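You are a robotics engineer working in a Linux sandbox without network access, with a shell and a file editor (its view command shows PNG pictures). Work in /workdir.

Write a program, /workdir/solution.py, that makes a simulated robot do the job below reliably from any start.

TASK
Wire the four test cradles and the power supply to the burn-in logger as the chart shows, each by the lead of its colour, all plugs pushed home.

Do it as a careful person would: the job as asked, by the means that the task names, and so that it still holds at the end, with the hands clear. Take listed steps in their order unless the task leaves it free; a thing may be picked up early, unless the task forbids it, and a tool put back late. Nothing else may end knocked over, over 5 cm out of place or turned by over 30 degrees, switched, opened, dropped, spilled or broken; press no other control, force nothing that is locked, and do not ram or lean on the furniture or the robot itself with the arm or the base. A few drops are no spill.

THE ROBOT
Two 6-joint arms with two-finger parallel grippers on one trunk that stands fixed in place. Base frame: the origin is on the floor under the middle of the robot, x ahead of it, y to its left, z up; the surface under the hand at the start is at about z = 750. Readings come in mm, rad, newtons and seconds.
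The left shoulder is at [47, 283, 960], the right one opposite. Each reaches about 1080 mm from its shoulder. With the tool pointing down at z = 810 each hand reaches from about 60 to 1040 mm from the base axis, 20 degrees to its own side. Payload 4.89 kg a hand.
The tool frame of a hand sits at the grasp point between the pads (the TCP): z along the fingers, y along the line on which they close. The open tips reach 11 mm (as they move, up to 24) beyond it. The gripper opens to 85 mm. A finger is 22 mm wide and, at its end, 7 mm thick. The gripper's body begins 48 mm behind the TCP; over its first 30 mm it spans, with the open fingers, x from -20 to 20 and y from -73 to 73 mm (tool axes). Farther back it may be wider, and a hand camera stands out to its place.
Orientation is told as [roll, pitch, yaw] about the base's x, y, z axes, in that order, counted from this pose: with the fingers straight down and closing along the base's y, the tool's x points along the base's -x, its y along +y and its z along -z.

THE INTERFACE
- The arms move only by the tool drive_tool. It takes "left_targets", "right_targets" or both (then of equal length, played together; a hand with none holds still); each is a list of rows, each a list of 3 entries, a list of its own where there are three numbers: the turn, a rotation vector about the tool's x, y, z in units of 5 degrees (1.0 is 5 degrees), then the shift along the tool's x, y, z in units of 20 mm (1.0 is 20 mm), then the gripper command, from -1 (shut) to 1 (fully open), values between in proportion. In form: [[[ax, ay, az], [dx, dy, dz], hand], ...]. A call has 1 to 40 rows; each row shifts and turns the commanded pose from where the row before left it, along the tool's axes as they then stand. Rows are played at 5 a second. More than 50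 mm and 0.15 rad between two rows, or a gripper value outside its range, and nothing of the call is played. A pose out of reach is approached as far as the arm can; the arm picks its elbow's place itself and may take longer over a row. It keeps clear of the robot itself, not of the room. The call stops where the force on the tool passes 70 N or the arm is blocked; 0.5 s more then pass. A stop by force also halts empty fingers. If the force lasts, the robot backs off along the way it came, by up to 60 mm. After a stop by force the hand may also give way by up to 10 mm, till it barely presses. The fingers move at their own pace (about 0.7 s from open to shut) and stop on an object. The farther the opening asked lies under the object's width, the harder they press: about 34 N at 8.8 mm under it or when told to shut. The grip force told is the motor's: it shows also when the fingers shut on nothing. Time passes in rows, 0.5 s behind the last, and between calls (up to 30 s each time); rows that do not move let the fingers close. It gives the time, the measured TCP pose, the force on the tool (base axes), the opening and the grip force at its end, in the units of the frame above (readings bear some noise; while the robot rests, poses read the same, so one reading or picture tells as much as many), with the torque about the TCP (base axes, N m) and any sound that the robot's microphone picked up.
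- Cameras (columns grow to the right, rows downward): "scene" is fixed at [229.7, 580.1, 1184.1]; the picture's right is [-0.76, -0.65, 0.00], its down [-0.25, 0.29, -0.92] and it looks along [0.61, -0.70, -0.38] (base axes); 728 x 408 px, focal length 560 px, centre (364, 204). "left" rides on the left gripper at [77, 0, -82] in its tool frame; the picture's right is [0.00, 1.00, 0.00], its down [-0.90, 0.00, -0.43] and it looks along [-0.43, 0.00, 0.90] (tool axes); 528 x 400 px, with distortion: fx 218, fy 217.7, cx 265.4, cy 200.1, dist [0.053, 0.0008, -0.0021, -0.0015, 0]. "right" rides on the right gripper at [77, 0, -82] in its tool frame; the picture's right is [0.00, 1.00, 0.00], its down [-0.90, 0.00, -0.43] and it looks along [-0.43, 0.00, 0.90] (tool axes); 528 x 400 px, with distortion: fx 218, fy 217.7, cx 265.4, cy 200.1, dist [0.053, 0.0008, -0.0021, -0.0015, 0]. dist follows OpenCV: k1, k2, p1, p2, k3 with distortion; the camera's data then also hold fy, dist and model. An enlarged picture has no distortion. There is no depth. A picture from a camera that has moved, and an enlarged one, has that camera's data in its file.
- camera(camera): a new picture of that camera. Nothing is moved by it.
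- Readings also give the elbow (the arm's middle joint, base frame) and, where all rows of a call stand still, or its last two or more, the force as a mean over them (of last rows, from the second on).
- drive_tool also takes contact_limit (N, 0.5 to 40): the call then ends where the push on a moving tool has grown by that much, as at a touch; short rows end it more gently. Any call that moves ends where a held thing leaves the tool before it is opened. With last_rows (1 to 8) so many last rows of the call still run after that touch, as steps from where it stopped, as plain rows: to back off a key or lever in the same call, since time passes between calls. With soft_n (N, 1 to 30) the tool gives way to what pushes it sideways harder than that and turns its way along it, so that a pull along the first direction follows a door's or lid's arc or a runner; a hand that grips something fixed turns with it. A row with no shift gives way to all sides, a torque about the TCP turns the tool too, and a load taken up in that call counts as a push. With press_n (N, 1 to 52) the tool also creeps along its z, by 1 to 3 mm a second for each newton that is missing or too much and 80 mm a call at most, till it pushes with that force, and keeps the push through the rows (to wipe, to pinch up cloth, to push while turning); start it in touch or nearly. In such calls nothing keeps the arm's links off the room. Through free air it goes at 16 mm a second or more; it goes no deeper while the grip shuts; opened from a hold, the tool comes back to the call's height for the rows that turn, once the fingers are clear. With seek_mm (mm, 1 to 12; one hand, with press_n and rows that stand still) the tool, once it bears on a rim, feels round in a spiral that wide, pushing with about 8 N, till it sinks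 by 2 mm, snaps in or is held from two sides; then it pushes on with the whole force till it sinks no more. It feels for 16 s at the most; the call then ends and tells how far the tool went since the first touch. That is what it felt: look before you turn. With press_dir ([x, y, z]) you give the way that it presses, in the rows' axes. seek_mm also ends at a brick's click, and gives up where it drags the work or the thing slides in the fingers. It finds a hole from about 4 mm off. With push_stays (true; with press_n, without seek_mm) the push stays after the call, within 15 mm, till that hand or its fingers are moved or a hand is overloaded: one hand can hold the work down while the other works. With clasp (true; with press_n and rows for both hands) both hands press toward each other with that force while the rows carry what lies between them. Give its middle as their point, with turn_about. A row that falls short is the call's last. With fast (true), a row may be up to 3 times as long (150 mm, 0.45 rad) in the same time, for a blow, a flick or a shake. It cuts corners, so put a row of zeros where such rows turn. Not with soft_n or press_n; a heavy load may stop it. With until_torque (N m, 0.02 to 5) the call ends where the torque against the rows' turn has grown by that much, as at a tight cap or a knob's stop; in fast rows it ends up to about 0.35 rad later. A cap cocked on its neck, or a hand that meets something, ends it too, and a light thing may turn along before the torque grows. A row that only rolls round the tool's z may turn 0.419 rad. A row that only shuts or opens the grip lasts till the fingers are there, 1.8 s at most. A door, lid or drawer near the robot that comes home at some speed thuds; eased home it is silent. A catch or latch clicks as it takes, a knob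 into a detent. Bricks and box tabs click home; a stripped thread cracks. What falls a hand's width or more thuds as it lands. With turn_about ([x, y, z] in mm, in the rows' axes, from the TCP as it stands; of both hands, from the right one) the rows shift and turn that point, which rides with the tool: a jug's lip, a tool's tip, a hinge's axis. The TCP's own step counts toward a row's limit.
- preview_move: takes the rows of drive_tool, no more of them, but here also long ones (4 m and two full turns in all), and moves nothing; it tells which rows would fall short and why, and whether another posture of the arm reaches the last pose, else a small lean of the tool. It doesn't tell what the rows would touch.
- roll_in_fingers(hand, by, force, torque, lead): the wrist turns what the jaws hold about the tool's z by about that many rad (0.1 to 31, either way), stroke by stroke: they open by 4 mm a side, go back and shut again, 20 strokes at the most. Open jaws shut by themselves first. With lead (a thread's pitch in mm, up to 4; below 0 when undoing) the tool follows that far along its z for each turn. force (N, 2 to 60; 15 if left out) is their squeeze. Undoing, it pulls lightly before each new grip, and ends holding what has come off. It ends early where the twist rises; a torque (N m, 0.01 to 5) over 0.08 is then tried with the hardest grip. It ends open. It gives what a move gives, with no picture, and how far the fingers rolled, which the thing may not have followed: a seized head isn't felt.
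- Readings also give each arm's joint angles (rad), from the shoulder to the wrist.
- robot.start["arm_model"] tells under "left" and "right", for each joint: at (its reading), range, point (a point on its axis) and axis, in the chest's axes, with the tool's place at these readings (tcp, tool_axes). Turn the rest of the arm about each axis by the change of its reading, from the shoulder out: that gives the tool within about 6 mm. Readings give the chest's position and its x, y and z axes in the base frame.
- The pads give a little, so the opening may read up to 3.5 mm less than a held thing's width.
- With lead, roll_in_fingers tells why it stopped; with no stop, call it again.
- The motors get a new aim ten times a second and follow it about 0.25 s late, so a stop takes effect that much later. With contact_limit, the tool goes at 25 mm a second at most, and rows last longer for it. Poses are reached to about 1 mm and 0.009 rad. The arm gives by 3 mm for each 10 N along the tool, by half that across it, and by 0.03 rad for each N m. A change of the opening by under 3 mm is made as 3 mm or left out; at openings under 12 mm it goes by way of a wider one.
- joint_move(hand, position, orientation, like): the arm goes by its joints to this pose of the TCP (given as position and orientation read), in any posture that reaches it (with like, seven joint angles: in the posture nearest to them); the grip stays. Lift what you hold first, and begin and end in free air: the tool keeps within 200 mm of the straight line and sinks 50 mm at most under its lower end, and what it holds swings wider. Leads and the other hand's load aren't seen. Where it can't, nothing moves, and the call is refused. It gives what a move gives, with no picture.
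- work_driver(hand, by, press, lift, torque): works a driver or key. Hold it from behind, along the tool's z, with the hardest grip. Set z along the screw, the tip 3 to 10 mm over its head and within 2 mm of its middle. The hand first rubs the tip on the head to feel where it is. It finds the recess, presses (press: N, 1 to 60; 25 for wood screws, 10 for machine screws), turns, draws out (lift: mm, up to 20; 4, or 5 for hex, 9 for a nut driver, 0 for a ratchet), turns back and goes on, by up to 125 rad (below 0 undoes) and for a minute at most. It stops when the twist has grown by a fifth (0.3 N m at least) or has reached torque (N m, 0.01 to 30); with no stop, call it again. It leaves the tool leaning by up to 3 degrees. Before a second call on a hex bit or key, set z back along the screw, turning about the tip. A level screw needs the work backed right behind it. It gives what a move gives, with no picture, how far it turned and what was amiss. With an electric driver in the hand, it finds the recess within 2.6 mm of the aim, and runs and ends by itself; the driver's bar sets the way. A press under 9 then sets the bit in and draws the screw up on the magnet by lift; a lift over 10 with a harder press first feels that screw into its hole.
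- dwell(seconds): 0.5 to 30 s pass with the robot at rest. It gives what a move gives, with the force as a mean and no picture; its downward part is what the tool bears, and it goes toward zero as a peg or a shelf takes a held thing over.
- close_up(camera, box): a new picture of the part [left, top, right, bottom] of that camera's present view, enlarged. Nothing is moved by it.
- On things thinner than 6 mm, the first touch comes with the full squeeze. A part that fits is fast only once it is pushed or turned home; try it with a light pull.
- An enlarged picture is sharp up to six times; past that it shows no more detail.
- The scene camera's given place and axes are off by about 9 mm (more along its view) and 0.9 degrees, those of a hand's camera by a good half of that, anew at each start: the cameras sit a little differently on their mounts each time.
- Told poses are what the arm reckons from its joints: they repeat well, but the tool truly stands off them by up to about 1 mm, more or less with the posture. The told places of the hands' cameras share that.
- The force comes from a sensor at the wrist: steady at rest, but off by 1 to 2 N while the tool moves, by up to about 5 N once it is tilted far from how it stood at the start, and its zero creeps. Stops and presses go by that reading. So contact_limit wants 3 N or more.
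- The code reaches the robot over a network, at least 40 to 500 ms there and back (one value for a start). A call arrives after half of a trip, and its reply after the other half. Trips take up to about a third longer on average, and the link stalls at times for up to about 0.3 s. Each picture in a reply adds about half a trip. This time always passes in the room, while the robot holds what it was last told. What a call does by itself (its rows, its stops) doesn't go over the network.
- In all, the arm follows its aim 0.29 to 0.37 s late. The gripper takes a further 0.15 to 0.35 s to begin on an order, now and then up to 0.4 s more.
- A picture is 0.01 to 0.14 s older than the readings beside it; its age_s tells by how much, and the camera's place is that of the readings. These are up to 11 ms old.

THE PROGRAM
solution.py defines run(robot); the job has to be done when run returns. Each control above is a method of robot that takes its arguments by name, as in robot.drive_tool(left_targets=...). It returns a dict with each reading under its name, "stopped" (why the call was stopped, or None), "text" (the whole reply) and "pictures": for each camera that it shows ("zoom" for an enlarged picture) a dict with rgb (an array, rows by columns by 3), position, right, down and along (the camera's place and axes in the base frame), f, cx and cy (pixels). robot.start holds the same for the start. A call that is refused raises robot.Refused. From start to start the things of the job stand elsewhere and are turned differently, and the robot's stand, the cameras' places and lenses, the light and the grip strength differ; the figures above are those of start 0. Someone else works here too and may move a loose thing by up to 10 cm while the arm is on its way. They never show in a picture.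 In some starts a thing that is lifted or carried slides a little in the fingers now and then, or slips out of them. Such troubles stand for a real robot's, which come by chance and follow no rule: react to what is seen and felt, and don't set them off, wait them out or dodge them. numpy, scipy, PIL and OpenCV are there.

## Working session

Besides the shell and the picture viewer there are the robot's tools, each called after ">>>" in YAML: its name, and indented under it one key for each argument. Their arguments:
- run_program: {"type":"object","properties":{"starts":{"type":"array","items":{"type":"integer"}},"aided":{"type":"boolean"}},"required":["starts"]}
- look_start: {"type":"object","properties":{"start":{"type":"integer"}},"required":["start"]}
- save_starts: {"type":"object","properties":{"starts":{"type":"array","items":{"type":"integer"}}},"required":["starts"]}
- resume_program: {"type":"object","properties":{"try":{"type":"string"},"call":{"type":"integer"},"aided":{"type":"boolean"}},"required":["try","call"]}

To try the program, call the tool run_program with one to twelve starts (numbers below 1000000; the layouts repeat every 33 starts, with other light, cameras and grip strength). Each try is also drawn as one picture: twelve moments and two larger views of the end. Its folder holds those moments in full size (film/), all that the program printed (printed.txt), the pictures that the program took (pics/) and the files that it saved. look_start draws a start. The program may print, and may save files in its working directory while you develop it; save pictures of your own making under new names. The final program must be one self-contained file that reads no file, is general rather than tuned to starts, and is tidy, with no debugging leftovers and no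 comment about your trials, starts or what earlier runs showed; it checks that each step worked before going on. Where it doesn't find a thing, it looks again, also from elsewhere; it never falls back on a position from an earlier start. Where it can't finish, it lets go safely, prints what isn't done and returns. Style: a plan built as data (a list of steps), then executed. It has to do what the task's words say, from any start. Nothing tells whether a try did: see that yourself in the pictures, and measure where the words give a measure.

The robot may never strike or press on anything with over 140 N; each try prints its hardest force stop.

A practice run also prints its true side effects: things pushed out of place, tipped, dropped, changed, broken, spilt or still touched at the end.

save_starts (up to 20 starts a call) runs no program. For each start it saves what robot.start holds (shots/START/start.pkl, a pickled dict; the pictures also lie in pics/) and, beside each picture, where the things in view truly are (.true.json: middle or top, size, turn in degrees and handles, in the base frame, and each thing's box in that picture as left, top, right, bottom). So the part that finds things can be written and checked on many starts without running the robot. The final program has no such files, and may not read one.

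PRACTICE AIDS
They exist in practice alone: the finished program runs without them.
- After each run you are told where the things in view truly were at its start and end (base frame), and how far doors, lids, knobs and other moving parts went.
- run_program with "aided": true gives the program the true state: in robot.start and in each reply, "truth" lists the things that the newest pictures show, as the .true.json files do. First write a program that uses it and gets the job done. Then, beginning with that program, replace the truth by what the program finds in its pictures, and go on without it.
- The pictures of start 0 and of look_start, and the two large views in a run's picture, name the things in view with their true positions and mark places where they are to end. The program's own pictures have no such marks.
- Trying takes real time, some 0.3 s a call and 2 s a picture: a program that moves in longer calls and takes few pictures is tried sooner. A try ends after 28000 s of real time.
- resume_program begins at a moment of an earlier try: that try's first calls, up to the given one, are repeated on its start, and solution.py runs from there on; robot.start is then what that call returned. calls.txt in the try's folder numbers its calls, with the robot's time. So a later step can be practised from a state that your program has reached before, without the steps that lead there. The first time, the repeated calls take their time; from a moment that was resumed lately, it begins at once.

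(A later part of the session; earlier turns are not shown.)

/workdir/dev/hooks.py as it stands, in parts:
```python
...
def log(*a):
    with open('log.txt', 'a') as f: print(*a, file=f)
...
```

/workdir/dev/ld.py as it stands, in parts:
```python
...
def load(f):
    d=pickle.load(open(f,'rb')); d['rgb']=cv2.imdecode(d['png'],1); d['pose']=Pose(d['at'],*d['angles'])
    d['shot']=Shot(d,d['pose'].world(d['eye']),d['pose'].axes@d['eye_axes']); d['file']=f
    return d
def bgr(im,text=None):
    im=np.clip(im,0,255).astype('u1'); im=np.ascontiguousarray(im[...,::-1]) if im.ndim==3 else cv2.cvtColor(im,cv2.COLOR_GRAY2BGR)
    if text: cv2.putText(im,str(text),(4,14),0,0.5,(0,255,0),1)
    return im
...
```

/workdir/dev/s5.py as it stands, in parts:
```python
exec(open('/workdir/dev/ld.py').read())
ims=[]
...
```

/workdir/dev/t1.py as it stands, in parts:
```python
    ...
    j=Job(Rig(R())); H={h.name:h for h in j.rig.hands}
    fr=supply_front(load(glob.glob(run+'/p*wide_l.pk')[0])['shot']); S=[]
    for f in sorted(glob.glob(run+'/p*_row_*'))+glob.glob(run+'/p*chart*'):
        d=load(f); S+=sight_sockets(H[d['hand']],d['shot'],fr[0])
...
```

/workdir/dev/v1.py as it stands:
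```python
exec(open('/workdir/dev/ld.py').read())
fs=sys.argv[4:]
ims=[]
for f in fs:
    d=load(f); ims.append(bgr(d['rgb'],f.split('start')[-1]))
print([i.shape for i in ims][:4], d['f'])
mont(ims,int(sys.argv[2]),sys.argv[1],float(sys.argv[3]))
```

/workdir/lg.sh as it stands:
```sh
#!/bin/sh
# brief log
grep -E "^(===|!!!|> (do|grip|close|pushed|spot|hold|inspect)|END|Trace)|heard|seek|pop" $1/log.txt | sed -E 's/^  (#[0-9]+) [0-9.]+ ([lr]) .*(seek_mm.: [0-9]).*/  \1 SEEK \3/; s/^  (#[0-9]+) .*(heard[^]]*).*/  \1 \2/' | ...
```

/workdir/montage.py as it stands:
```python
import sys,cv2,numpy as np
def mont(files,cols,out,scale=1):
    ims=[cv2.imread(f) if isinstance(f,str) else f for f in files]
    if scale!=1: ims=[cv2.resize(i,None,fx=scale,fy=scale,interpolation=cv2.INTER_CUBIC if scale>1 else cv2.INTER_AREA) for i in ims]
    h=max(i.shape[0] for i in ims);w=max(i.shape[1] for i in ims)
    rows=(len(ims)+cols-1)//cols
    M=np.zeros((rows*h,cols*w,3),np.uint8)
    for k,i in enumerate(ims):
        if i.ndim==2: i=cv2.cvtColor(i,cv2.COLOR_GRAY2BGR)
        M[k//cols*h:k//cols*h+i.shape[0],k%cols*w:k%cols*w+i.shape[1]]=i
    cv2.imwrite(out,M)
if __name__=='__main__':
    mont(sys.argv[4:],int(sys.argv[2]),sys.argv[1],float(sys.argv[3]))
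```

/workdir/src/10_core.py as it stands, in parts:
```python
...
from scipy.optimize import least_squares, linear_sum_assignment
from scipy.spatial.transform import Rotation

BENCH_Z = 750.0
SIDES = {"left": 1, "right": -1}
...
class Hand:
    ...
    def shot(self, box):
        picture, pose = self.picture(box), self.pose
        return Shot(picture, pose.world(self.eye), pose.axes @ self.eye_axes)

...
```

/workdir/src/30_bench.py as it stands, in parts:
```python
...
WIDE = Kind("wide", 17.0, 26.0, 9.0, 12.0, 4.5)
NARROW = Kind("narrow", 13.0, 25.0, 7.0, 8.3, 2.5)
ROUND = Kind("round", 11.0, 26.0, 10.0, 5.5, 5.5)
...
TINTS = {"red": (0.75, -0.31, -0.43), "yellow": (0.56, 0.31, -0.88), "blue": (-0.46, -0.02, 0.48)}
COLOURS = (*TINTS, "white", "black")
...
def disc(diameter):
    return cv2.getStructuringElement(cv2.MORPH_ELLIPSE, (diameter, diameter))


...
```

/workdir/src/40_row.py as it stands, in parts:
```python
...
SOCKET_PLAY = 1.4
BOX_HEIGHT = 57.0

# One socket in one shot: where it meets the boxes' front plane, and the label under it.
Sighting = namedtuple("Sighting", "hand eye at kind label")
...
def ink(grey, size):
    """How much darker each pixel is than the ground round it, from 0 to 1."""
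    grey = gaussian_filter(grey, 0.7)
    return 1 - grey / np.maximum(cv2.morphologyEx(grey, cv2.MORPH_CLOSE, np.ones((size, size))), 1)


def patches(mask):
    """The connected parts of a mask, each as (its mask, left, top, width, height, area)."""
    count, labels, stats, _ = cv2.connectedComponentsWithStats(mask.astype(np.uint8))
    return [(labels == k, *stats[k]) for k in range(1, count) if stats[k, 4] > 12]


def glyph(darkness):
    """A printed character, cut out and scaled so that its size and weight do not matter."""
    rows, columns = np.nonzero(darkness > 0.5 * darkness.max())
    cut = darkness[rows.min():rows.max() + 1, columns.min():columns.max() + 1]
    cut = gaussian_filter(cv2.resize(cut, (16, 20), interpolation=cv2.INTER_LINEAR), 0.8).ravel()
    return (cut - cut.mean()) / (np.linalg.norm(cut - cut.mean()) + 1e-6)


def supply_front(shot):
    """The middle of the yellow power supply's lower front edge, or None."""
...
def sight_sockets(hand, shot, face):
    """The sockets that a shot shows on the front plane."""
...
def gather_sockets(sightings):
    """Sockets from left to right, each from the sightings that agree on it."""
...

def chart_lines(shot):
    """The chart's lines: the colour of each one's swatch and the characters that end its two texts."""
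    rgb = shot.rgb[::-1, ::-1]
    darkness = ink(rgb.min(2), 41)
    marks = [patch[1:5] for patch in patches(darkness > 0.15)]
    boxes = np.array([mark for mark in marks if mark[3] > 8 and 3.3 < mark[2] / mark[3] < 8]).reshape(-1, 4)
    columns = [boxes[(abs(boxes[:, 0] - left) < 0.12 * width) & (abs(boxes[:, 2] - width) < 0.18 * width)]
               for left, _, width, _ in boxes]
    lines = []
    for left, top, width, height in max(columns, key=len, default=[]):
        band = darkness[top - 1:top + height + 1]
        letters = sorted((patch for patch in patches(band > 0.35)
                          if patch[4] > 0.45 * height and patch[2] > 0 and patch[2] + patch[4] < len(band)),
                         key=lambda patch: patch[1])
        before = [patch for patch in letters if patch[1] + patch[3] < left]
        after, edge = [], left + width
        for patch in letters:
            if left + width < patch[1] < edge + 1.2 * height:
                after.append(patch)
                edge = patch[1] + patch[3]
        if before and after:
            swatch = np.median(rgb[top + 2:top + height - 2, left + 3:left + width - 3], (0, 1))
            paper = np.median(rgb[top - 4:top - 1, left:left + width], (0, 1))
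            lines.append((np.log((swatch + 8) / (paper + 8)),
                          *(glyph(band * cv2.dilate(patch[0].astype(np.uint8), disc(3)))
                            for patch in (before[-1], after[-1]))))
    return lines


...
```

View /workdir/v/a.png

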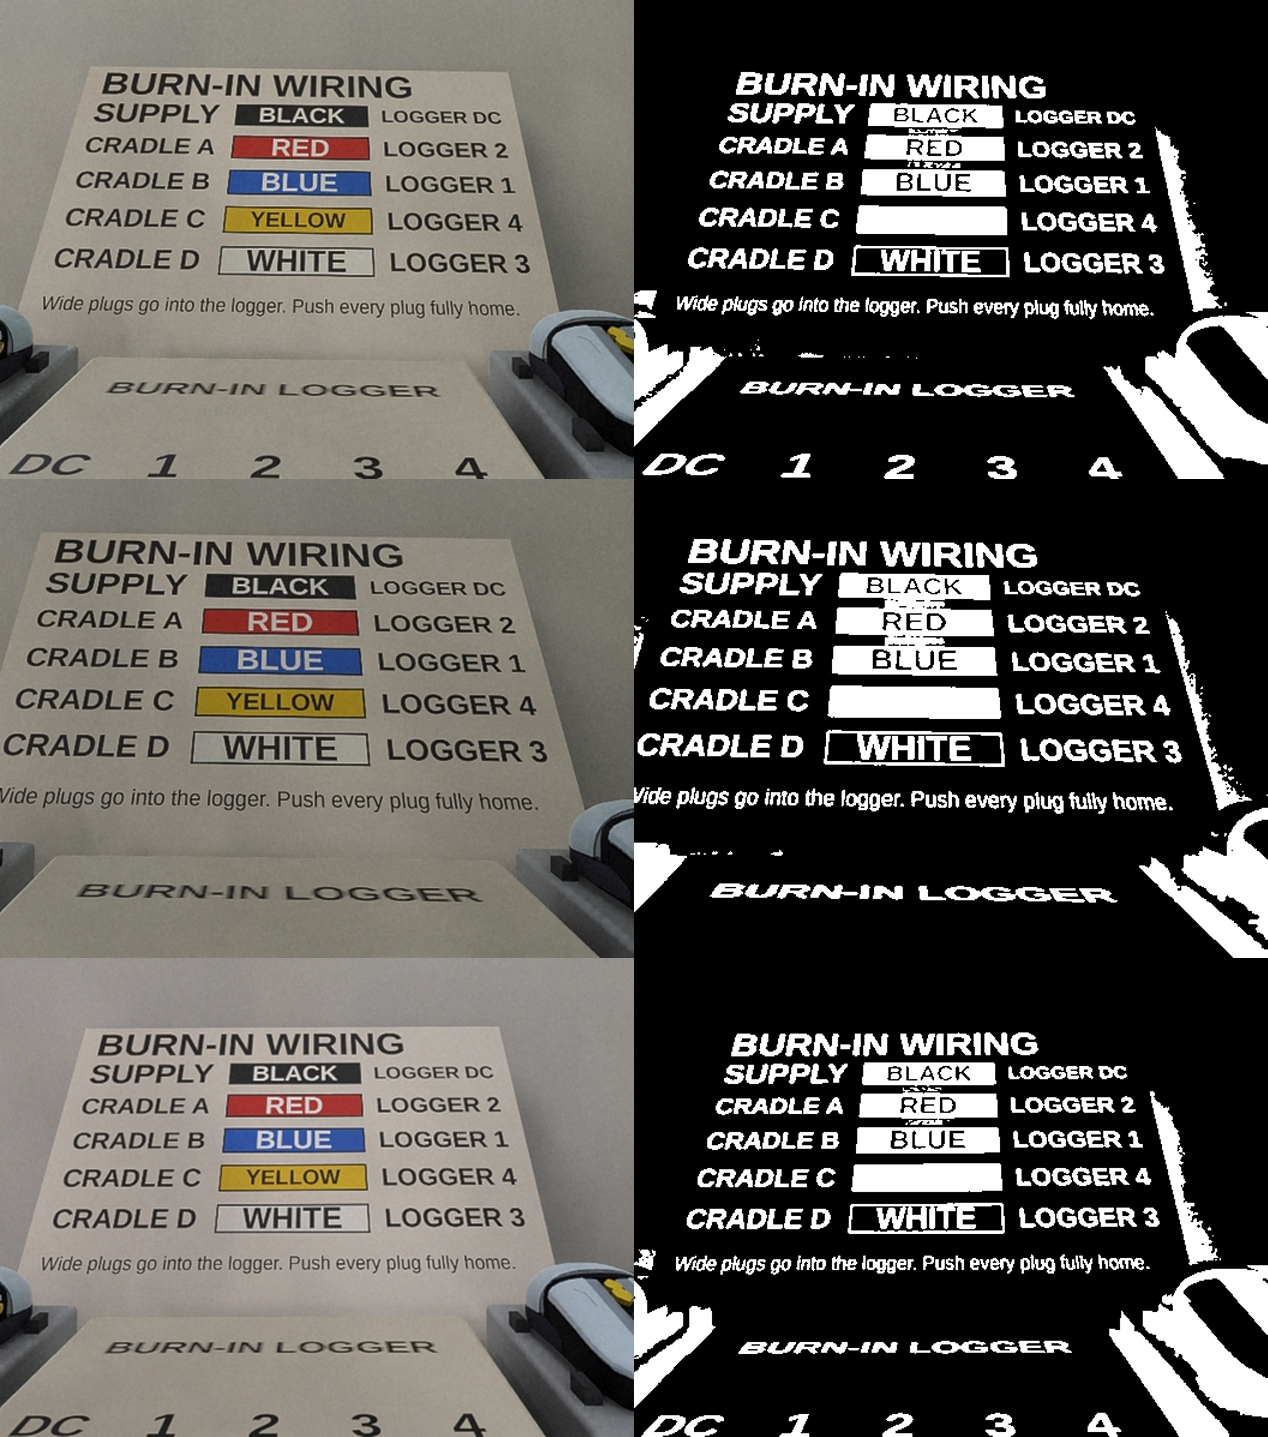

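```bash
cd /workdir; python - <<'E'
s=open('src/40_row.py').read()
i=s.index('def chart_lines')
s=s[:i]+'''def straightened_chart(shot):
    """The chart, with its column of swatches made upright and put at SWATCH_COLUMNS; or None."""
    rgb = np.ascontiguousarray(shot.rgb[::-1, ::-1])
    vivid = cv2.morphologyEx((rgb.min(2) < 0.55 * rgb.max(2)).astype(np.uint8), cv2.MORPH_CLOSE, np.ones((1, 9)))
    swatches = [mask for mask, _, _, width, height, area in patches(vivid)
                if width > 40 and 3 < width / height < 9 and area > 0.6 * width * height]
    if len(swatches) != len(TINTS):
        return None
    mask = np.any(swatches, 0)
    rows = np.nonzero(mask.sum(1) > 40)[0]
    left, right = (np.polyval(theilslopes(ends, rows)[:2], np.arange(len(rgb)))[:, None]
                   for ends in (mask[rows].argmax(1), mask.shape[1] - mask[rows, ::-1].argmax(1)))
    first, last = SWATCH_COLUMNS
    columns = left + (right - left) * (np.arange(first + last) - first) / (last - first)
    pixels = np.dstack([columns, np.indices(columns.shape)[0]]).astype(np.float32)
    chart = cv2.remap(rgb, pixels, None, cv2.INTER_LINEAR, borderMode=cv2.BORDER_REPLICATE)
    return (chart + 8) / (np.median(chart[rows, first - 9:first - 4], (0, 1)) + 8)


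def chart_lines(chart):
    """The chart's lines: the colour of each one's swatch and the characters that end its two texts."""
    first, last = SWATCH_COLUMNS
    darkness = np.clip(1 - gaussian_filter(chart.min(2), 0.6), 0, 1)
    letters = sorted(patches(darkness > 0.35), key=lambda patch: patch[1])
    lines = []
    for _, left, top, width, height, _ in patches(darkness[:, first - 8:last + 8] > 0.17):
        if abs(left - 8) > 4 or abs(width - last + first) > 7 or not 3 < width / height < 10:
            continue
        before, after, edge = None, None, last
        for mask, left, high, width, tall, _ in letters:
            if top < high + tall / 2 < top + height and 0.4 < tall / height < 1.1:
                if left + width < first - 3:
                    before = mask
                elif last + 3 < left < edge + 22:
                    after, edge = mask, left + width
        if before is not None and after is not None:
            swatch = np.median(chart[top + 2:top + height - 2, first + 3:first + 12], (0, 1))
            lines.append((np.log(swatch), *(glyph(darkness * cv2.dilate(mask.astype(np.uint8), disc(3)))
                                            for mask in (before, after))))
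    return lines


def read_chart(shot, sockets):
    """The two sockets that each colour of lead is to join, or None if the chart cannot be read."""
    chart = straightened_chart(shot)
    lines = [] if chart is None else chart_lines(chart)
    if len(lines) != len(COLOURS):
        return None
    swatches, sources, inputs = (np.array(column) for column in zip(*lines))
    inks = np.vstack([np.array(list(TINTS.values())) - 0.45, np.zeros(3), np.full(3, -1.2)])
    colours = [COLOURS[k] for k in linear_sum_assignment(np.linalg.norm(swatches[:, None] - inks, axis=2))[1]]
    wiring = {colour: [] for colour in colours}
    for kind, characters in ((NARROW, sources), (WIDE, inputs)):
        choice = [socket for socket in sockets if socket.kind is kind]
        match = characters @ np.array([socket.label for socket in choice]).T
        for line, k in zip(*linear_sum_assignment(-match)):
            if match[line, k] < 0.45:
                return None
            wiring[colours[line]].append(choice[k])
    if sorted(map(len, wiring.values())) != [0, 2, 2, 2, 2]:
        return None
    supply = [socket for socket in sockets if socket.kind is ROUND]
    return {colour: ends or supply for colour, ends in wiring.items()}
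'''
s=s.replace("BOX_HEIGHT = 57.0\n","BOX_HEIGHT = 57.0\nSWATCH_COLUMNS = (180, 300)\n")
open('src/40_row.py','w').write(s)
s=open('src/10_core.py').read()
s=s.replace("from scipy.spatial.transform import Rotation\n","from scipy.spatial.transform import Rotation\nfrom scipy.stats import theilslopes\n")
open('src/10_core.py','w').write(s)
E
cat > dev/s6.py <<'E'
exec(open('/workdir/dev/ld.py').read())
ims=[]
for run in sorted(glob.glob(sys.argv[1])):
    d=load((glob.glob(run+'/p*wide_l.pk')+glob.glob(run+'/p*find_supply*'))[0]); fr=supply_front(d['shot'])
    S=[]
    for f in sorted(glob.glob(run+'/p*_row_*'))+glob.glob(run+'/p*chart*')+glob.glob(run+'/p*find_sockets*'):
        d=load(f); S+=sight_sockets(sys.intern(d['hand']),d['shot'],fr[0]-3)
    so=gather_sockets(S)
    for f in sorted(glob.glob(run+'/p*chart*')+glob.glob(run+'/p*read_wiring*')):
        d=load(f); c=straightened_chart(d['shot']); L=chart_lines(c) if c is not None else []
        w=read_chart(d['shot'],so)
        m=''
        if len(L)==5:
            for k,kind in ((1,NARROW),(2,WIDE)):
                M=np.array([l[k] for l in L])@np.array([s.label for s in so if s.kind is kind]).T
                M2=np.sort(M,0); m+=' best %.2f margin %.2f'%(M2[-1].min(),(M2[-1]-M2[-2]).min())
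        print(f[5:27],len(so),c is not None,len(L),w and [[so.index(s)-len(so)+10 for s in e] for c_,e in w.items()]==[[0,3],[1,5],[2,4],[8,7],[9,6]] and list(w)==['black','red','blue','yellow','white'],m)
        if not w: ims.append(bgr(c*150 if c is not None else d['rgb'][::-1,::-1],f[5:27]))
if ims: mont(ims[:9],3,'v/a.png',1)
E
python dev/s6.py 'runs/01[12]_*'
```

```text
011_start101/p021_char 9 True 5 False  best 0.82 margin 0.21 best 0.79 margin 0.33
011_start103/p021_char 10 False 0 None 
011_start105/p021_char 10 True 5 True  best 0.93 margin 0.30 best 0.88 margin 0.32
011_start110/p021_char 10 False 0 None 
011_start113/p021_char 10 True 5 True  best 0.89 margin 0.22 best 0.82 margin 0.24
011_start115/p021_char 10 True 5 True  best 0.87 margin 0.23 best 0.90 margin 0.43
011_start120/p021_char 10 False 0 None 
011_start125/p021_char 10 False 0 None 
011_start131/p021_char 10 True 5 None  best 0.83 margin 0.17 best 0.49 margin 0.21
011_start142/p021_char 10 False 0 None 
011_start155/p021_char 10 True 5 True  best 0.93 margin 0.27 best 0.83 margin 0.36
011_start26/p021_chart 9 False 0 None 
012_start105/p022_read 10 True 5 True  best 0.90 margin 0.24 best 0.90 margin 0.38
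012_start105/p024_read 10 True 5 True  best 0.86 margin 0.26 best 0.93 margin 0.38
012_start105/p026_read 10 True 5 True  best 0.88 margin 0.29 best 0.91 margin 0.42
012_start105/p028_read 10 True 5 True  best 0.81 margin 0.22 best 0.88 margin 0.34
012_start33/p022_read_ 10 True 5 True  best 0.91 margin 0.32 best 0.89 margin 0.39
012_start33/p024_read_ 10 True 5 True  best 0.91 margin 0.25 best 0.89 margin 0.34
```

View /workdir/v/a.png

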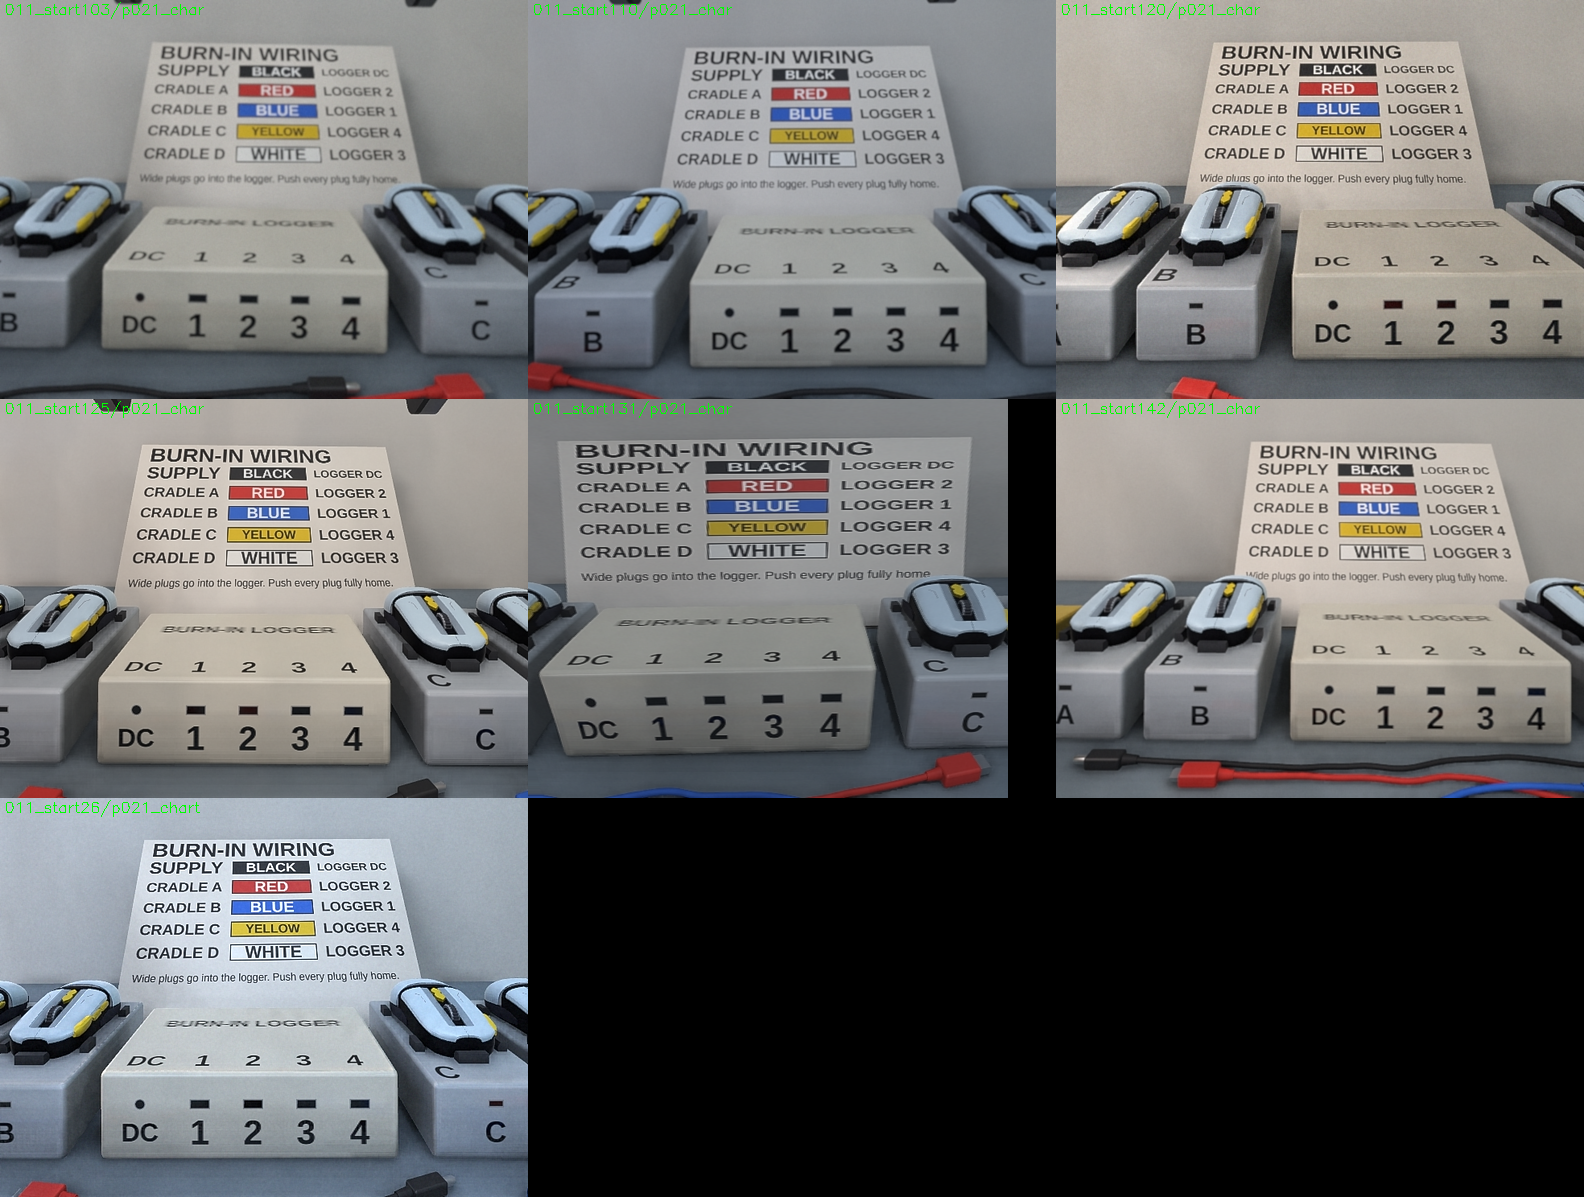

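```bash
cd /workdir; python - <<'E'
s=open('src/40_row.py').read()
old=s[s.index("    vivid = cv2.morphologyEx((rgb.min(2)"):s.index("    mask = np.any(swatches, 0)")]
new='''    vivid = cv2.morphologyEx((rgb.min(2) < 0.6 * rgb.max(2)).astype(np.uint8), cv2.MORPH_CLOSE, np.ones((1, 35)))
    bars = [(mask, left, width) for mask, left, _, width, height, area in patches(vivid)
            if width > 40 and 3 < width / height < 9 and area > 0.7 * width * height]
    swatches = max(([mask for mask, start, length in bars if abs(start - left) + abs(length - width) < 0.3 * width]
                    for _, left, width in bars), key=len, default=[])
    if len(swatches) < 2:
        return None
'''
s=s.replace(old,new)
open('src/40_row.py','w').write(s)
E
python dev/s6.py 'runs/01[12]_*'
```

```text
011_start101/p021_char 9 True 5 False  best 0.79 margin 0.18 best 0.79 margin 0.34
011_start103/p021_char 10 True 1 None 
011_start105/p021_char 10 False 0 None 
011_start110/p021_char 10 True 4 None 
011_start113/p021_char 10 False 0 None 
011_start115/p021_char 10 True 5 True  best 0.90 margin 0.27 best 0.91 margin 0.40
011_start120/p021_char 10 True 5 True  best 0.70 margin 0.09 best 0.86 margin 0.42
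011_start125/p021_char 10 True 5 True  best 0.82 margin 0.18 best 0.82 margin 0.27
011_start131/p021_char 10 True 5 None  best 0.83 margin 0.18 best 0.48 margin 0.21
011_start142/p021_char 10 True 4 None 
011_start155/p021_char 10 True 5 True  best 0.93 margin 0.27 best 0.83 margin 0.36
011_start26/p021_chart 9 False 0 None 
012_start105/p022_read 10 False 0 None 
012_start105/p024_read 10 False 0 None 
012_start105/p026_read 10 True 4 None 
012_start105/p028_read 10 False 0 None 
012_start33/p022_read_ 10 True 5 True  best 0.91 margin 0.31 best 0.91 margin 0.40
012_start33/p024_read_ 10 True 5 True  best 0.90 margin 0.25 best 0.89 margin 0.34
```

```bash
cd /workdir; cat > dev/s5.py <<'E'
exec(open('/workdir/dev/ld.py').read())
ims=[]
for f in ['runs/012_start105/p022_read_wiring_r.pk']+[glob.glob('runs/011_start%d/p*chart*'%s)[0] for s in (103,26,110,113,120)]:
    d=load(f); rgb=d['shot'].rgb[::-1,::-1]
    ims+=[bgr((1-rgb.min(2)/rgb.max(2))[:260]*400,f[5:20])]
mont(ims,3,'v/a.png',1)
E
python dev/s5.py
```

```text
/workdir/dev/s5.py:5: RuntimeWarning: invalid value encountered in divide
  ims+=[bgr((1-rgb.min(2)/rgb.max(2))[:260]*400,f[5:20])]
<string>:11: RuntimeWarning: invalid value encountered in cast
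```

View /workdir/v/a.png

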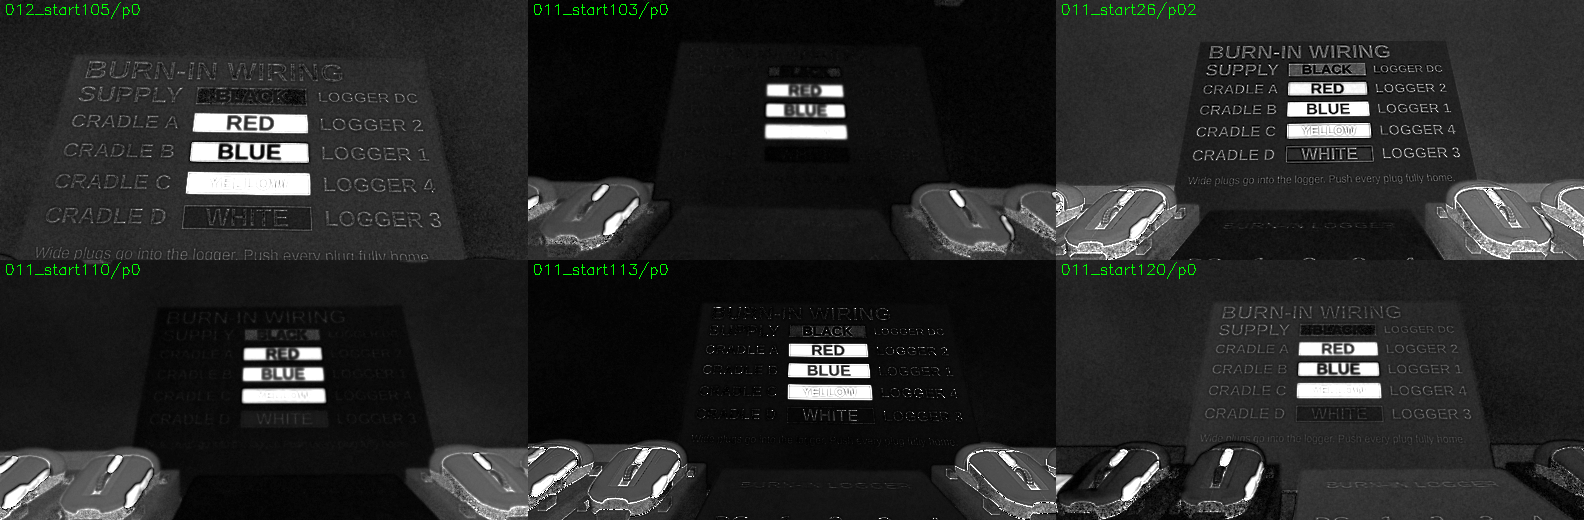

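```bash
cd /workdir; python - <<'E'
s=open('src/40_row.py').read()
old=s[s.index("    vivid = cv2.morphologyEx((rgb.min(2)"):s.index("    swatches = max(([mask")]
new='''    smooth = cv2.GaussianBlur(rgb, (0, 0), 0.8)
    bars = [(mask, left, width) for mask, left, _, width, height, area in patches(smooth.min(2) < 0.6 * smooth.max(2) - 8)
            if width > 40 and 3 < width / height < 9 and area > 0.4 * width * height]
'''
s=s.replace(old,new)
old=s[s.index("    letters = sorted(patches(darkness > 0.35)"):s.index("def read_chart")]
new='''    darkness /= np.percentile(darkness[darkness[:, first + 5] > 0.5, first - 90:first - 10], 97)
    letters = sorted(patches(darkness > 0.5), key=lambda patch: patch[1])
    printed = (darkness[:, first - 90:first - 10] > 0.5).sum(1, keepdims=True) > 6
    lines = []
    for _, _, top, _, height, _ in patches(np.tile(printed, 3)):
        band = darkness[top:top + height]
        if min(np.median(band[:, end - 4:end + 4].max(1)) - band[:, gap - 1:gap + 2].mean() * 3
               for end, gap in ((first, first - 7), (last, last + 7))) < 0.1:
            continue
        before, after, edge = None, None, last
        for mask, left, high, width, tall, _ in letters:
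            if top - 2 < high + tall / 2 < top + height + 2 and 0.6 < tall / height < 1.4:
                if left + width < first - 3:
                    before = mask
                elif last + 3 < left < edge + 22:
                    after, edge = mask, left + width
        if before is not None and after is not None:
            swatch = np.median(chart[top:top + height, first + 3:first + 10], (0, 1))
            lines.append((np.log(swatch), *(glyph(darkness * cv2.dilate(mask.astype(np.uint8), disc(3)))
                                            for mask in (before, after))))
    return lines


'''
s=s.replace(old,new)
open('src/40_row.py','w').write(s)
E
python dev/s6.py 'runs/01[12]_*'
```

```text
011_start101/p021_char 9 False 0 None 
011_start103/p021_char 10 False 0 None 
011_start105/p021_char 10 False 0 None 
011_start110/p021_char 10 False 0 None 
011_start113/p021_char 10 False 0 None 
011_start115/p021_char 10 False 0 None 
011_start120/p021_char 10 False 0 None 
011_start125/p021_char 10 False 0 None 
011_start131/p021_char 10 False 0 None 
011_start142/p021_char 10 False 0 None 
011_start155/p021_char 10 False 0 None 
011_start26/p021_chart 9 False 0 None 
012_start105/p022_read 10 False 0 None 
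012_start105/p024_read 10 True 5 True  best 0.86 margin 0.26 best 0.90 margin 0.36
012_start105/p026_read 10 False 0 None 
012_start105/p028_read 10 False 0 None 
012_start33/p022_read_ 10 False 0 None 
012_start33/p024_read_ 10 False 0 None 
```

```bash
cd /workdir; python - <<'E'
s=open('src/40_row.py').read()
old=s[s.index("    bars = [(mask, left, width)"):s.index("    swatches = max(([mask")]
new='''    vivid = (smooth.min(2) < 0.6 * smooth.max(2) - 8).astype(np.uint8)
    bars = [(mask, left, width) for mask, left, _, width, height, area
            in patches(cv2.morphologyEx(vivid, cv2.MORPH_CLOSE, np.ones((1, 91))))
            if width > 40 and 3 < width / height < 10 and area > 0.6 * width * height]
'''
s=s.replace(old,new)
open('src/40_row.py','w').write(s)
E
python dev/s6.py 'runs/01[12]_*'
```

```text
011_start101/p021_char 9 True 4 None 
011_start103/p021_char 10 True 0 None 
011_start105/p021_char 10 True 5 None  best 0.93 margin 0.29 best 0.57 margin 0.33
011_start110/p021_char 10 True 4 None 
011_start113/p021_char 10 True 5 True  best 0.91 margin 0.19 best 0.89 margin 0.28
011_start115/p021_char 10 True 5 True  best 0.88 margin 0.25 best 0.86 margin 0.41
011_start120/p021_char 10 True 5 True  best 0.81 margin 0.20 best 0.87 margin 0.38
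011_start125/p021_char 10 True 5 False  best 0.82 margin 0.18 best 0.89 margin 0.36
011_start131/p021_char 10 True 4 None 
011_start142/p021_char 10 True 4 None 
011_start155/p021_char 10 True 4 None 
011_start26/p021_chart 9 True 4 None 
012_start105/p022_read 10 True 6 None 
012_start105/p024_read 10 True 6 None 
012_start105/p026_read 10 True 5 False  best 0.92 margin 0.31 best 0.90 margin 0.41
012_start105/p028_read 10 True 4 None 
012_start33/p022_read_ 10 True 4 None 
012_start33/p024_read_ 10 True 5 True  best 0.84 margin 0.18 best 0.87 margin 0.34
```

```bash
cd /workdir; cat > dev/s5.py <<'E'
exec(open('/workdir/dev/ld.py').read())
ims=[]
for f in ['runs/012_start105/p022_read_wiring_r.pk','runs/012_start105/p028_read_wiring_r.pk']+[glob.glob('runs/011_start%d/p*chart*'%s)[0] for s in (103,105,110,125)]:
    d=load(f); c=straightened_chart(d['shot'])[:280]
    im=bgr(c*170,f[5:20]); im[::6,SWATCH_COLUMNS]=(0,0,255); ims+=[im]
mont(ims,3,'v/a.png',1.1)
E
python dev/s5.py
```

```text
(no output)
```

View /workdir/v/a.png

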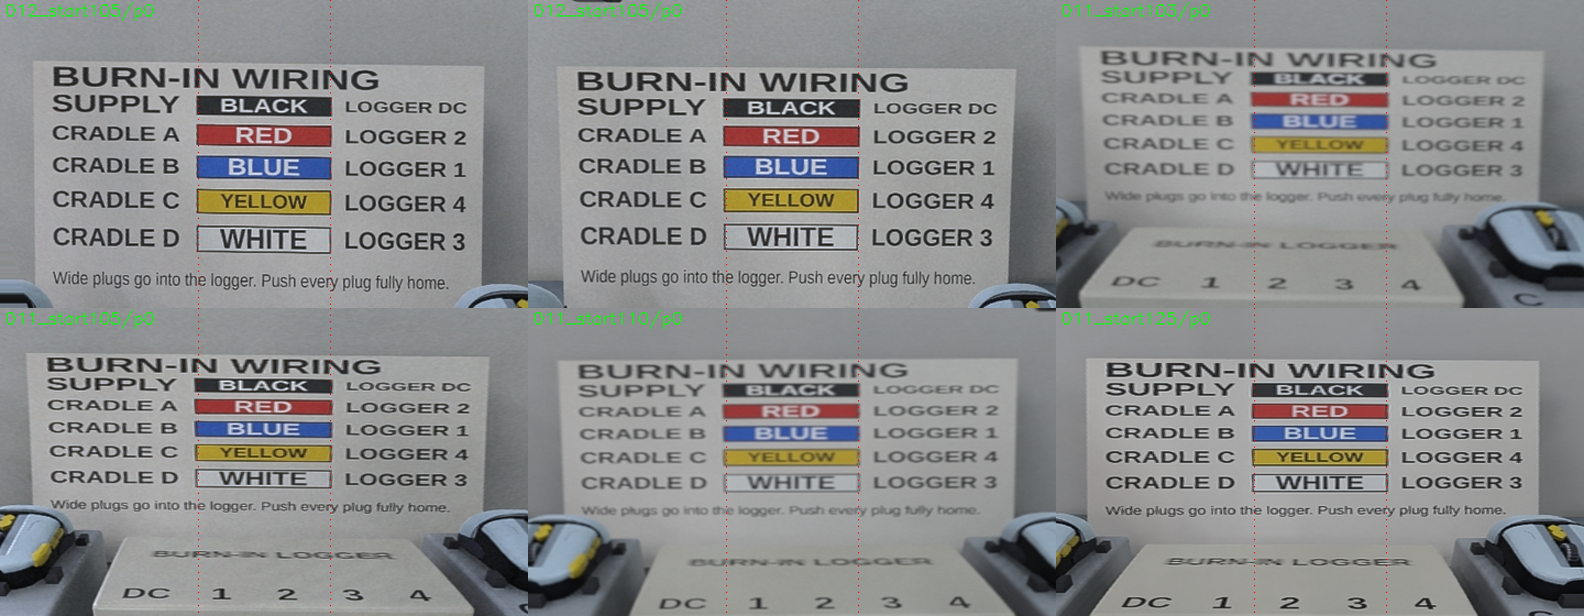

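```bash
cd /workdir; python - <<'E'
s=open('src/40_row.py').read()
old=s[s.index("    darkness = np.clip(1 - gaussian_filter(chart.min(2)"):s.index("def read_chart")]
new='''    darkness = ink(chart.mean(2), 25)
    darkness /= np.percentile(darkness[chart[:, first + 5].min(1) < 0.5, last + 10:last + 100], 95)
    letters = sorted(patches(darkness > 0.55), key=lambda patch: patch[1])
    lines = []
    for source, left, top, width, height, _ in sorted(letters, key=lambda patch: patch[2]):
        band = slice(top, top + height)
        if not (first - 28 < left + width < first - 9 and 6 < height < 30
                and darkness[band, np.r_[first - 9:first - 5, last + 6:last + 10]].max() < 0.5):
            continue
        target, edge = None, last
        for mask, start, high, length, tall, _ in letters:
            if last + 6 < start < edge + 22 and top < high + tall / 2 < top + height + 2 and tall > 0.5 * height:
                target, edge = mask, start + length
        if edge > last + 60:
            swatch = np.median(chart[band, first + 3:first + 12], (0, 1))
            lines.append((np.log(swatch), *(glyph(darkness * cv2.dilate(mask.astype(np.uint8), disc(3)))
                                            for mask in (source, target))))
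    return lines


'''
s=s.replace(old,new)
open('src/40_row.py','w').write(s)
E
python dev/s6.py 'runs/01[12]_*'
```

```text
011_start101/p021_char 9 True 5 False  best 0.83 margin 0.21 best 0.77 margin 0.34
011_start103/p021_char 10 True 0 None 
011_start105/p021_char 10 True 5 True  best 0.91 margin 0.29 best 0.85 margin 0.32
011_start110/p021_char 10 True 2 None 
011_start113/p021_char 10 True 5 True  best 0.77 margin 0.21 best 0.87 margin 0.28
011_start115/p021_char 10 True 5 True  best 0.88 margin 0.26 best 0.85 margin 0.41
011_start120/p021_char 10 True 5 None  best 0.79 margin 0.20 best 0.42 margin 0.28
011_start125/p021_char 10 True 5 True  best 0.81 margin 0.16 best 0.87 margin 0.36
011_start131/p021_char 10 True 5 True  best 0.79 margin 0.16 best 0.56 margin 0.14
011_start142/p021_char 10 True 3 None 
011_start155/p021_char 10 True 5 True  best 0.90 margin 0.19 best 0.86 margin 0.40
011_start26/p021_chart 9 True 5 False  best 0.88 margin 0.23 best 0.86 margin 0.43
012_start105/p022_read 10 True 5 None  best 0.90 margin 0.25 best 0.10 margin 0.06
012_start105/p024_read 10 True 5 True  best 0.85 margin 0.26 best 0.90 margin 0.36
012_start105/p026_read 10 True 5 True  best 0.88 margin 0.27 best 0.86 margin 0.36
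012_start105/p028_read 10 True 5 True  best 0.89 margin 0.25 best 0.89 margin 0.36
012_start33/p022_read_ 10 True 5 True  best 0.90 margin 0.31 best 0.91 margin 0.40
012_start33/p024_read_ 10 True 5 True  best 0.84 margin 0.18 best 0.86 margin 0.35
```

```bash
cd /workdir; python - <<'E'
s=open('src/40_row.py').read()
old=s[s.index("    letters = sorted(patches(darkness > 0.55)"):s.index("def read_chart")]
new='''    letters = sorted(patches(darkness > 0.5), key=lambda patch: patch[1])
    lines = []
    for source, left, top, width, height, _ in letters:
        band = slice(top, top + height)
        gaps = darkness[band, np.r_[first - 12:first - 3, last + 4:last + 13]].max(0) < 0.5
        if not (first - 28 < left + width < first - 9 and 6 < height < 30 and gaps.sum() > 10):
            continue
        target, edge = None, last + 10
        for mask, start, high, length, tall, _ in letters:
            if last + 6 < start < edge + 13 and top < high + tall / 2 < top + height + 2 and 0.5 < tall / height < 1.5:
                target, edge = mask, start + length
        if edge > last + 60:
            swatch = np.median(chart[band, first + 3:first + 12], (0, 1))
            lines.append((np.log(swatch), *(glyph(darkness * cv2.dilate(mask.astype(np.uint8), disc(3)))
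                                            for mask in (source, target))))
    return lines


'''
s=s.replace(old,new)
open('src/40_row.py','w').write(s)
E
sed -i 's/w and \[\[so.index.*m)$/w and {c_:[so.index(s)-len(so)+10 for s in e] for c_,e in w.items()}==dict(black=[0,3],red=[1,5],blue=[2,4],yellow=[8,7],white=[9,6]),m)/' dev/s6.py
python dev/s6.py 'runs/01[12]_*'
```

```text
011_start101/p021_char 9 True 5 False  best 0.83 margin 0.21 best 0.77 margin 0.32
011_start103/p021_char 10 True 2 None 
011_start105/p021_char 10 True 5 True  best 0.92 margin 0.29 best 0.87 margin 0.33
011_start110/p021_char 10 True 3 None 
011_start113/p021_char 10 True 5 True  best 0.80 margin 0.25 best 0.88 margin 0.27
011_start115/p021_char 10 True 5 True  best 0.88 margin 0.27 best 0.85 margin 0.41
011_start120/p021_char 10 True 5 True  best 0.79 margin 0.22 best 0.88 margin 0.38
011_start125/p021_char 10 True 4 None 
011_start131/p021_char 10 True 5 True  best 0.80 margin 0.17 best 0.56 margin 0.15
011_start142/p021_char 10 True 4 None 
011_start155/p021_char 10 True 5 True  best 0.90 margin 0.19 best 0.86 margin 0.39
011_start26/p021_chart 9 True 5 False  best 0.89 margin 0.23 best 0.86 margin 0.43
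012_start105/p022_read 10 True 5 True  best 0.90 margin 0.25 best 0.90 margin 0.38
012_start105/p024_read 10 True 5 True  best 0.85 margin 0.27 best 0.91 margin 0.36
012_start105/p026_read 10 True 5 True  best 0.88 margin 0.28 best 0.86 margin 0.36
012_start105/p028_read 10 True 5 True  best 0.89 margin 0.25 best 0.88 margin 0.35
012_start33/p022_read_ 10 True 5 True  best 0.90 margin 0.31 best 0.91 margin 0.40
012_start33/p024_read_ 10 True 5 True  best 0.84 margin 0.18 best 0.86 margin 0.34
```

```bash
cd /workdir; ./lg.sh runs/012_start33 150 | grep -v "^  #" | grep -v "hold" | head -90; ls runs/012_start33/p*look_cl* | tail -8
```

```text
=== #27 t=27 real=25 step black round y=5
> grip (0.2s) right shift w11 open20.0 [ 815.6 -144.3  776.9] [ 10.   0. -88.] cost 11.0
> close r-black(821,-157,-88|0.88)
> grip (0.2s) right shift w11 open20.0 [ 815.9 -143.   776.9] [ 10.   0. -88.] cost 11.0
> spot (0.1s) [ 793. -267.  777.] [ 10.   0. -88.]
> do False
=== #42 t=61 real=72 step black round y=5
> grip (0.2s) right FIRM w11 open20.0 [ 796.4 -261.4  776.3] [  0. -15. -88.] cost 0.7
> close r-black(798,-282,-87|0.90)
> grip (0.1s) right FIRM w11 open20.0 [ 797.1 -261.7  776.3] [  0. -15. -87.] cost 0.7
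> pushed True front at [0.  0.2 0.1]
> do True
=== #61 t=105 real=146 step red wide y=-78
> grip (0.2s) right FIRM w17 open26.0 [ 781.4 -204.5  776.3] [  0. -15. -89.] cost 0.0
> close w-red(782,-225,-90|0.92)
> grip (0.2s) right FIRM w17 open26.0 [ 781.9 -204.4  776.3] [  0. -15. -90.] cost 0.0
> pushed True front at [0.2 0.4 0.6]
> do True
=== #81 t=144 real=209 step blue narrow y=105
> grip (0.2s) left FIRM w13 open22.0 [733.8 217.2 776.3] [  0. -15.  88.] cost 0.0
> close n-blue(736,237,88|0.90)
> grip (0.2s) left FIRM w13 open22.0 [735.3 216.7 776.3] [  0. -15.  88.] cost 0.0
> pushed True front at [-0.3 -0.5  1.1]
> do True
=== #99 t=178 real=266 step blue wide y=-39
> grip (0.1s) right FIRM w17 open26.0 [ 725.2 -204.9  776.3] [  0. -15. -92.] cost 0.0
> close w-blue(725,-224,-92|0.94)
> grip (0.1s) right FIRM w17 open26.0 [ 725.3 -204.2  776.3] [  0. -15. -92.] cost 0.0
> pushed True front at [-1.5  0.2  0.5]
> do True
=== #118 t=215 real=328 step yellow wide y=-156
> grip (0.2s) left shift w17 open26.0 [708.6  68.3 778.8] [ 0.  0. 85.] cost 10.5
> close w-yellow(712,83,86|0.93)
> grip (0.2s) left shift w17 open26.0 [710.8  66.8 779.9] [ 0. -6. 86.] cost 10.8
> spot (0.1s) [683.  52. 780.] [ 0. -6. 86.]
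> do False
=== #133 t=244 real=381 step yellow wide y=-156
> grip (0.1s) right FIRM w17 open26.0 [681.7  49.  776.3] [  0. -15.  90.] cost 0.0
> close w-yellow(683,71,90|0.93)
> grip (0.1s) right FIRM w17 open26.0 [683.4  51.  776.3] [  0. -15.  90.] cost 0.0
> pushed True front at [-1.7  0.4  1. ]
> do True
=== #152 t=288 real=448 step black round y=310
> grip (0.2s) left shift w11 open20.0 [798.1 189.1 776.3] [  0. -15. -59.] cost 9.0
> close r-black(794,196,120|0.55)
> grip (0.2s) left shift w11 open20.0 [799.2 189.6 776.3] [  0. -15. -61.] cost 9.0
> spot (0.1s) [796. 283. 776.] [  0. -15. -61.]
!!! do: the fingers closed on 8.8 mm
=== #164 t=309 real=466 step yellow narrow y=-256
> grip (0.1s) right FIRM w13 open22.0 [ 679.7 -380.5  776.3] [  0. -15. -74.] cost 2.5
> close n-yellow(687,-400,-74|0.91)
> grip (0.1s) right FIRM w13 open22.0 [ 681.1 -380.3  776.3] [  0. -15. -74.] cost 0.0
> pushed True front at [0.2 0.5 0.4]
> do True
=== #181 t=340 real=515 step red narrow y=210
> grip (0.1s) left FIRM w13 open22.0 [780.2 219.5 776.3] [  0. -15.  84.] cost 0.0
> close n-red(784,240,84|0.88)
> grip (0.1s) left FIRM w13 open22.0 [781.5 219.7 776.3] [  0. -15.  84.] cost 0.0
> pushed True front at [-0.2 -0.1  0.5]
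> do True
=== #198 t=370 real=563 step black round y=310
> grip (0.2s) left shift w11 open17.5 [794.3 180.1 777.2] [-13.   0. 120.] cost 13.1
> close r-black(794,194,122|0.56)
> grip (0.3s) left shift w11 open20.0 [802.1 173.5 776.9] [ 10.   0. -58.] cost 13.5
> spot (0.1s) [756. 220. 777.] [ 10.   0. -58.]
!!! do: the fingers closed on 9.2 mm
=== #210 t=388 real=578 step black round y=310
> grip (0.2s) left shift w11 open20.0 [793.1 178.3 778. ] [-16.   0. 122.] cost 12.7
> close r-black(792,194,124|0.55)
> grip (0.2s) left shift w11 open20.0 [794.3 178.6 777.5] [ 13.   0. -56.] cost 12.6
> spot (0.1s) [750. 225. 778.] [ 13.   0. -56.]
!!! do: the fingers closed on 9.2 mm
=== #222 t=405 real=595 step white narrow y=-361
> grip (0.1s) right FIRM w13 open22.0 [ 636.9 -255.8  776.6] [  0. -22. -88.] cost 2.1
> close n-white(636,-281,-88|0.98)
> grip (0.1s) right FIRM w13 open22.0 [ 635.6 -261.2  776.3] [  0. -15. -88.] cost 0.0
> pushed True front at [-0.9  0.5  0.3]
> do True
=== #239 t=438 real=643 step white wide y=-117
> grip (0.1s) right FIRM w17 open26.0 [650.7  -8.9 776.6] [  0. -22. 104.] cost 3.6
> close w-white(647,17,102|0.97)
> grip (0.1s) right FIRM w17 open26.0 [651.1  -2.6 776.3] [  0. -15. 102.] cost 0.0
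> pushed True front at [0.5 0.6 0.3]
> do True
=== #257 t=477 real=699 step black round y=310
> grip (0.2s) left shift w11 open20.0 [793.5 179.9 777.5] [-13.   0. 124.] cost 11.6
> close r-black(790,192,128|0.54)
> grip (0.2s) left shift w11 open20.0 [793.1 176.8 778. ] [ 16.   0. -51.] cost 12.7
> spot (0.1s) [750. 225. 778.] [ 16.   0. -51.]
!!! do: the fingers closed on 9.2 mm
runs/012_start33/p183_look_closely_l.pk
runs/012_start33/p200_look_closely_l.pk
runs/012_start33/p212_look_closely_l.pk
runs/012_start33/p224_look_closely_r.pk
runs/012_start33/p242_look_closely_r.pk
runs/012_start33/p259_look_closely_l.pk
runs/012_start33/p271_look_closely_l.pk
runs/012_start33/p283_look_closely_l.pk
```

```bash
cd /workdir; python dev/v1.py v/a.png 3 1 runs/012_start33/p{121,154,200,212,259,271}_look*.pk
```

```text
[(399, 528, 3), (399, 528, 3), (399, 528, 3), (399, 528, 3)] 524.6
```

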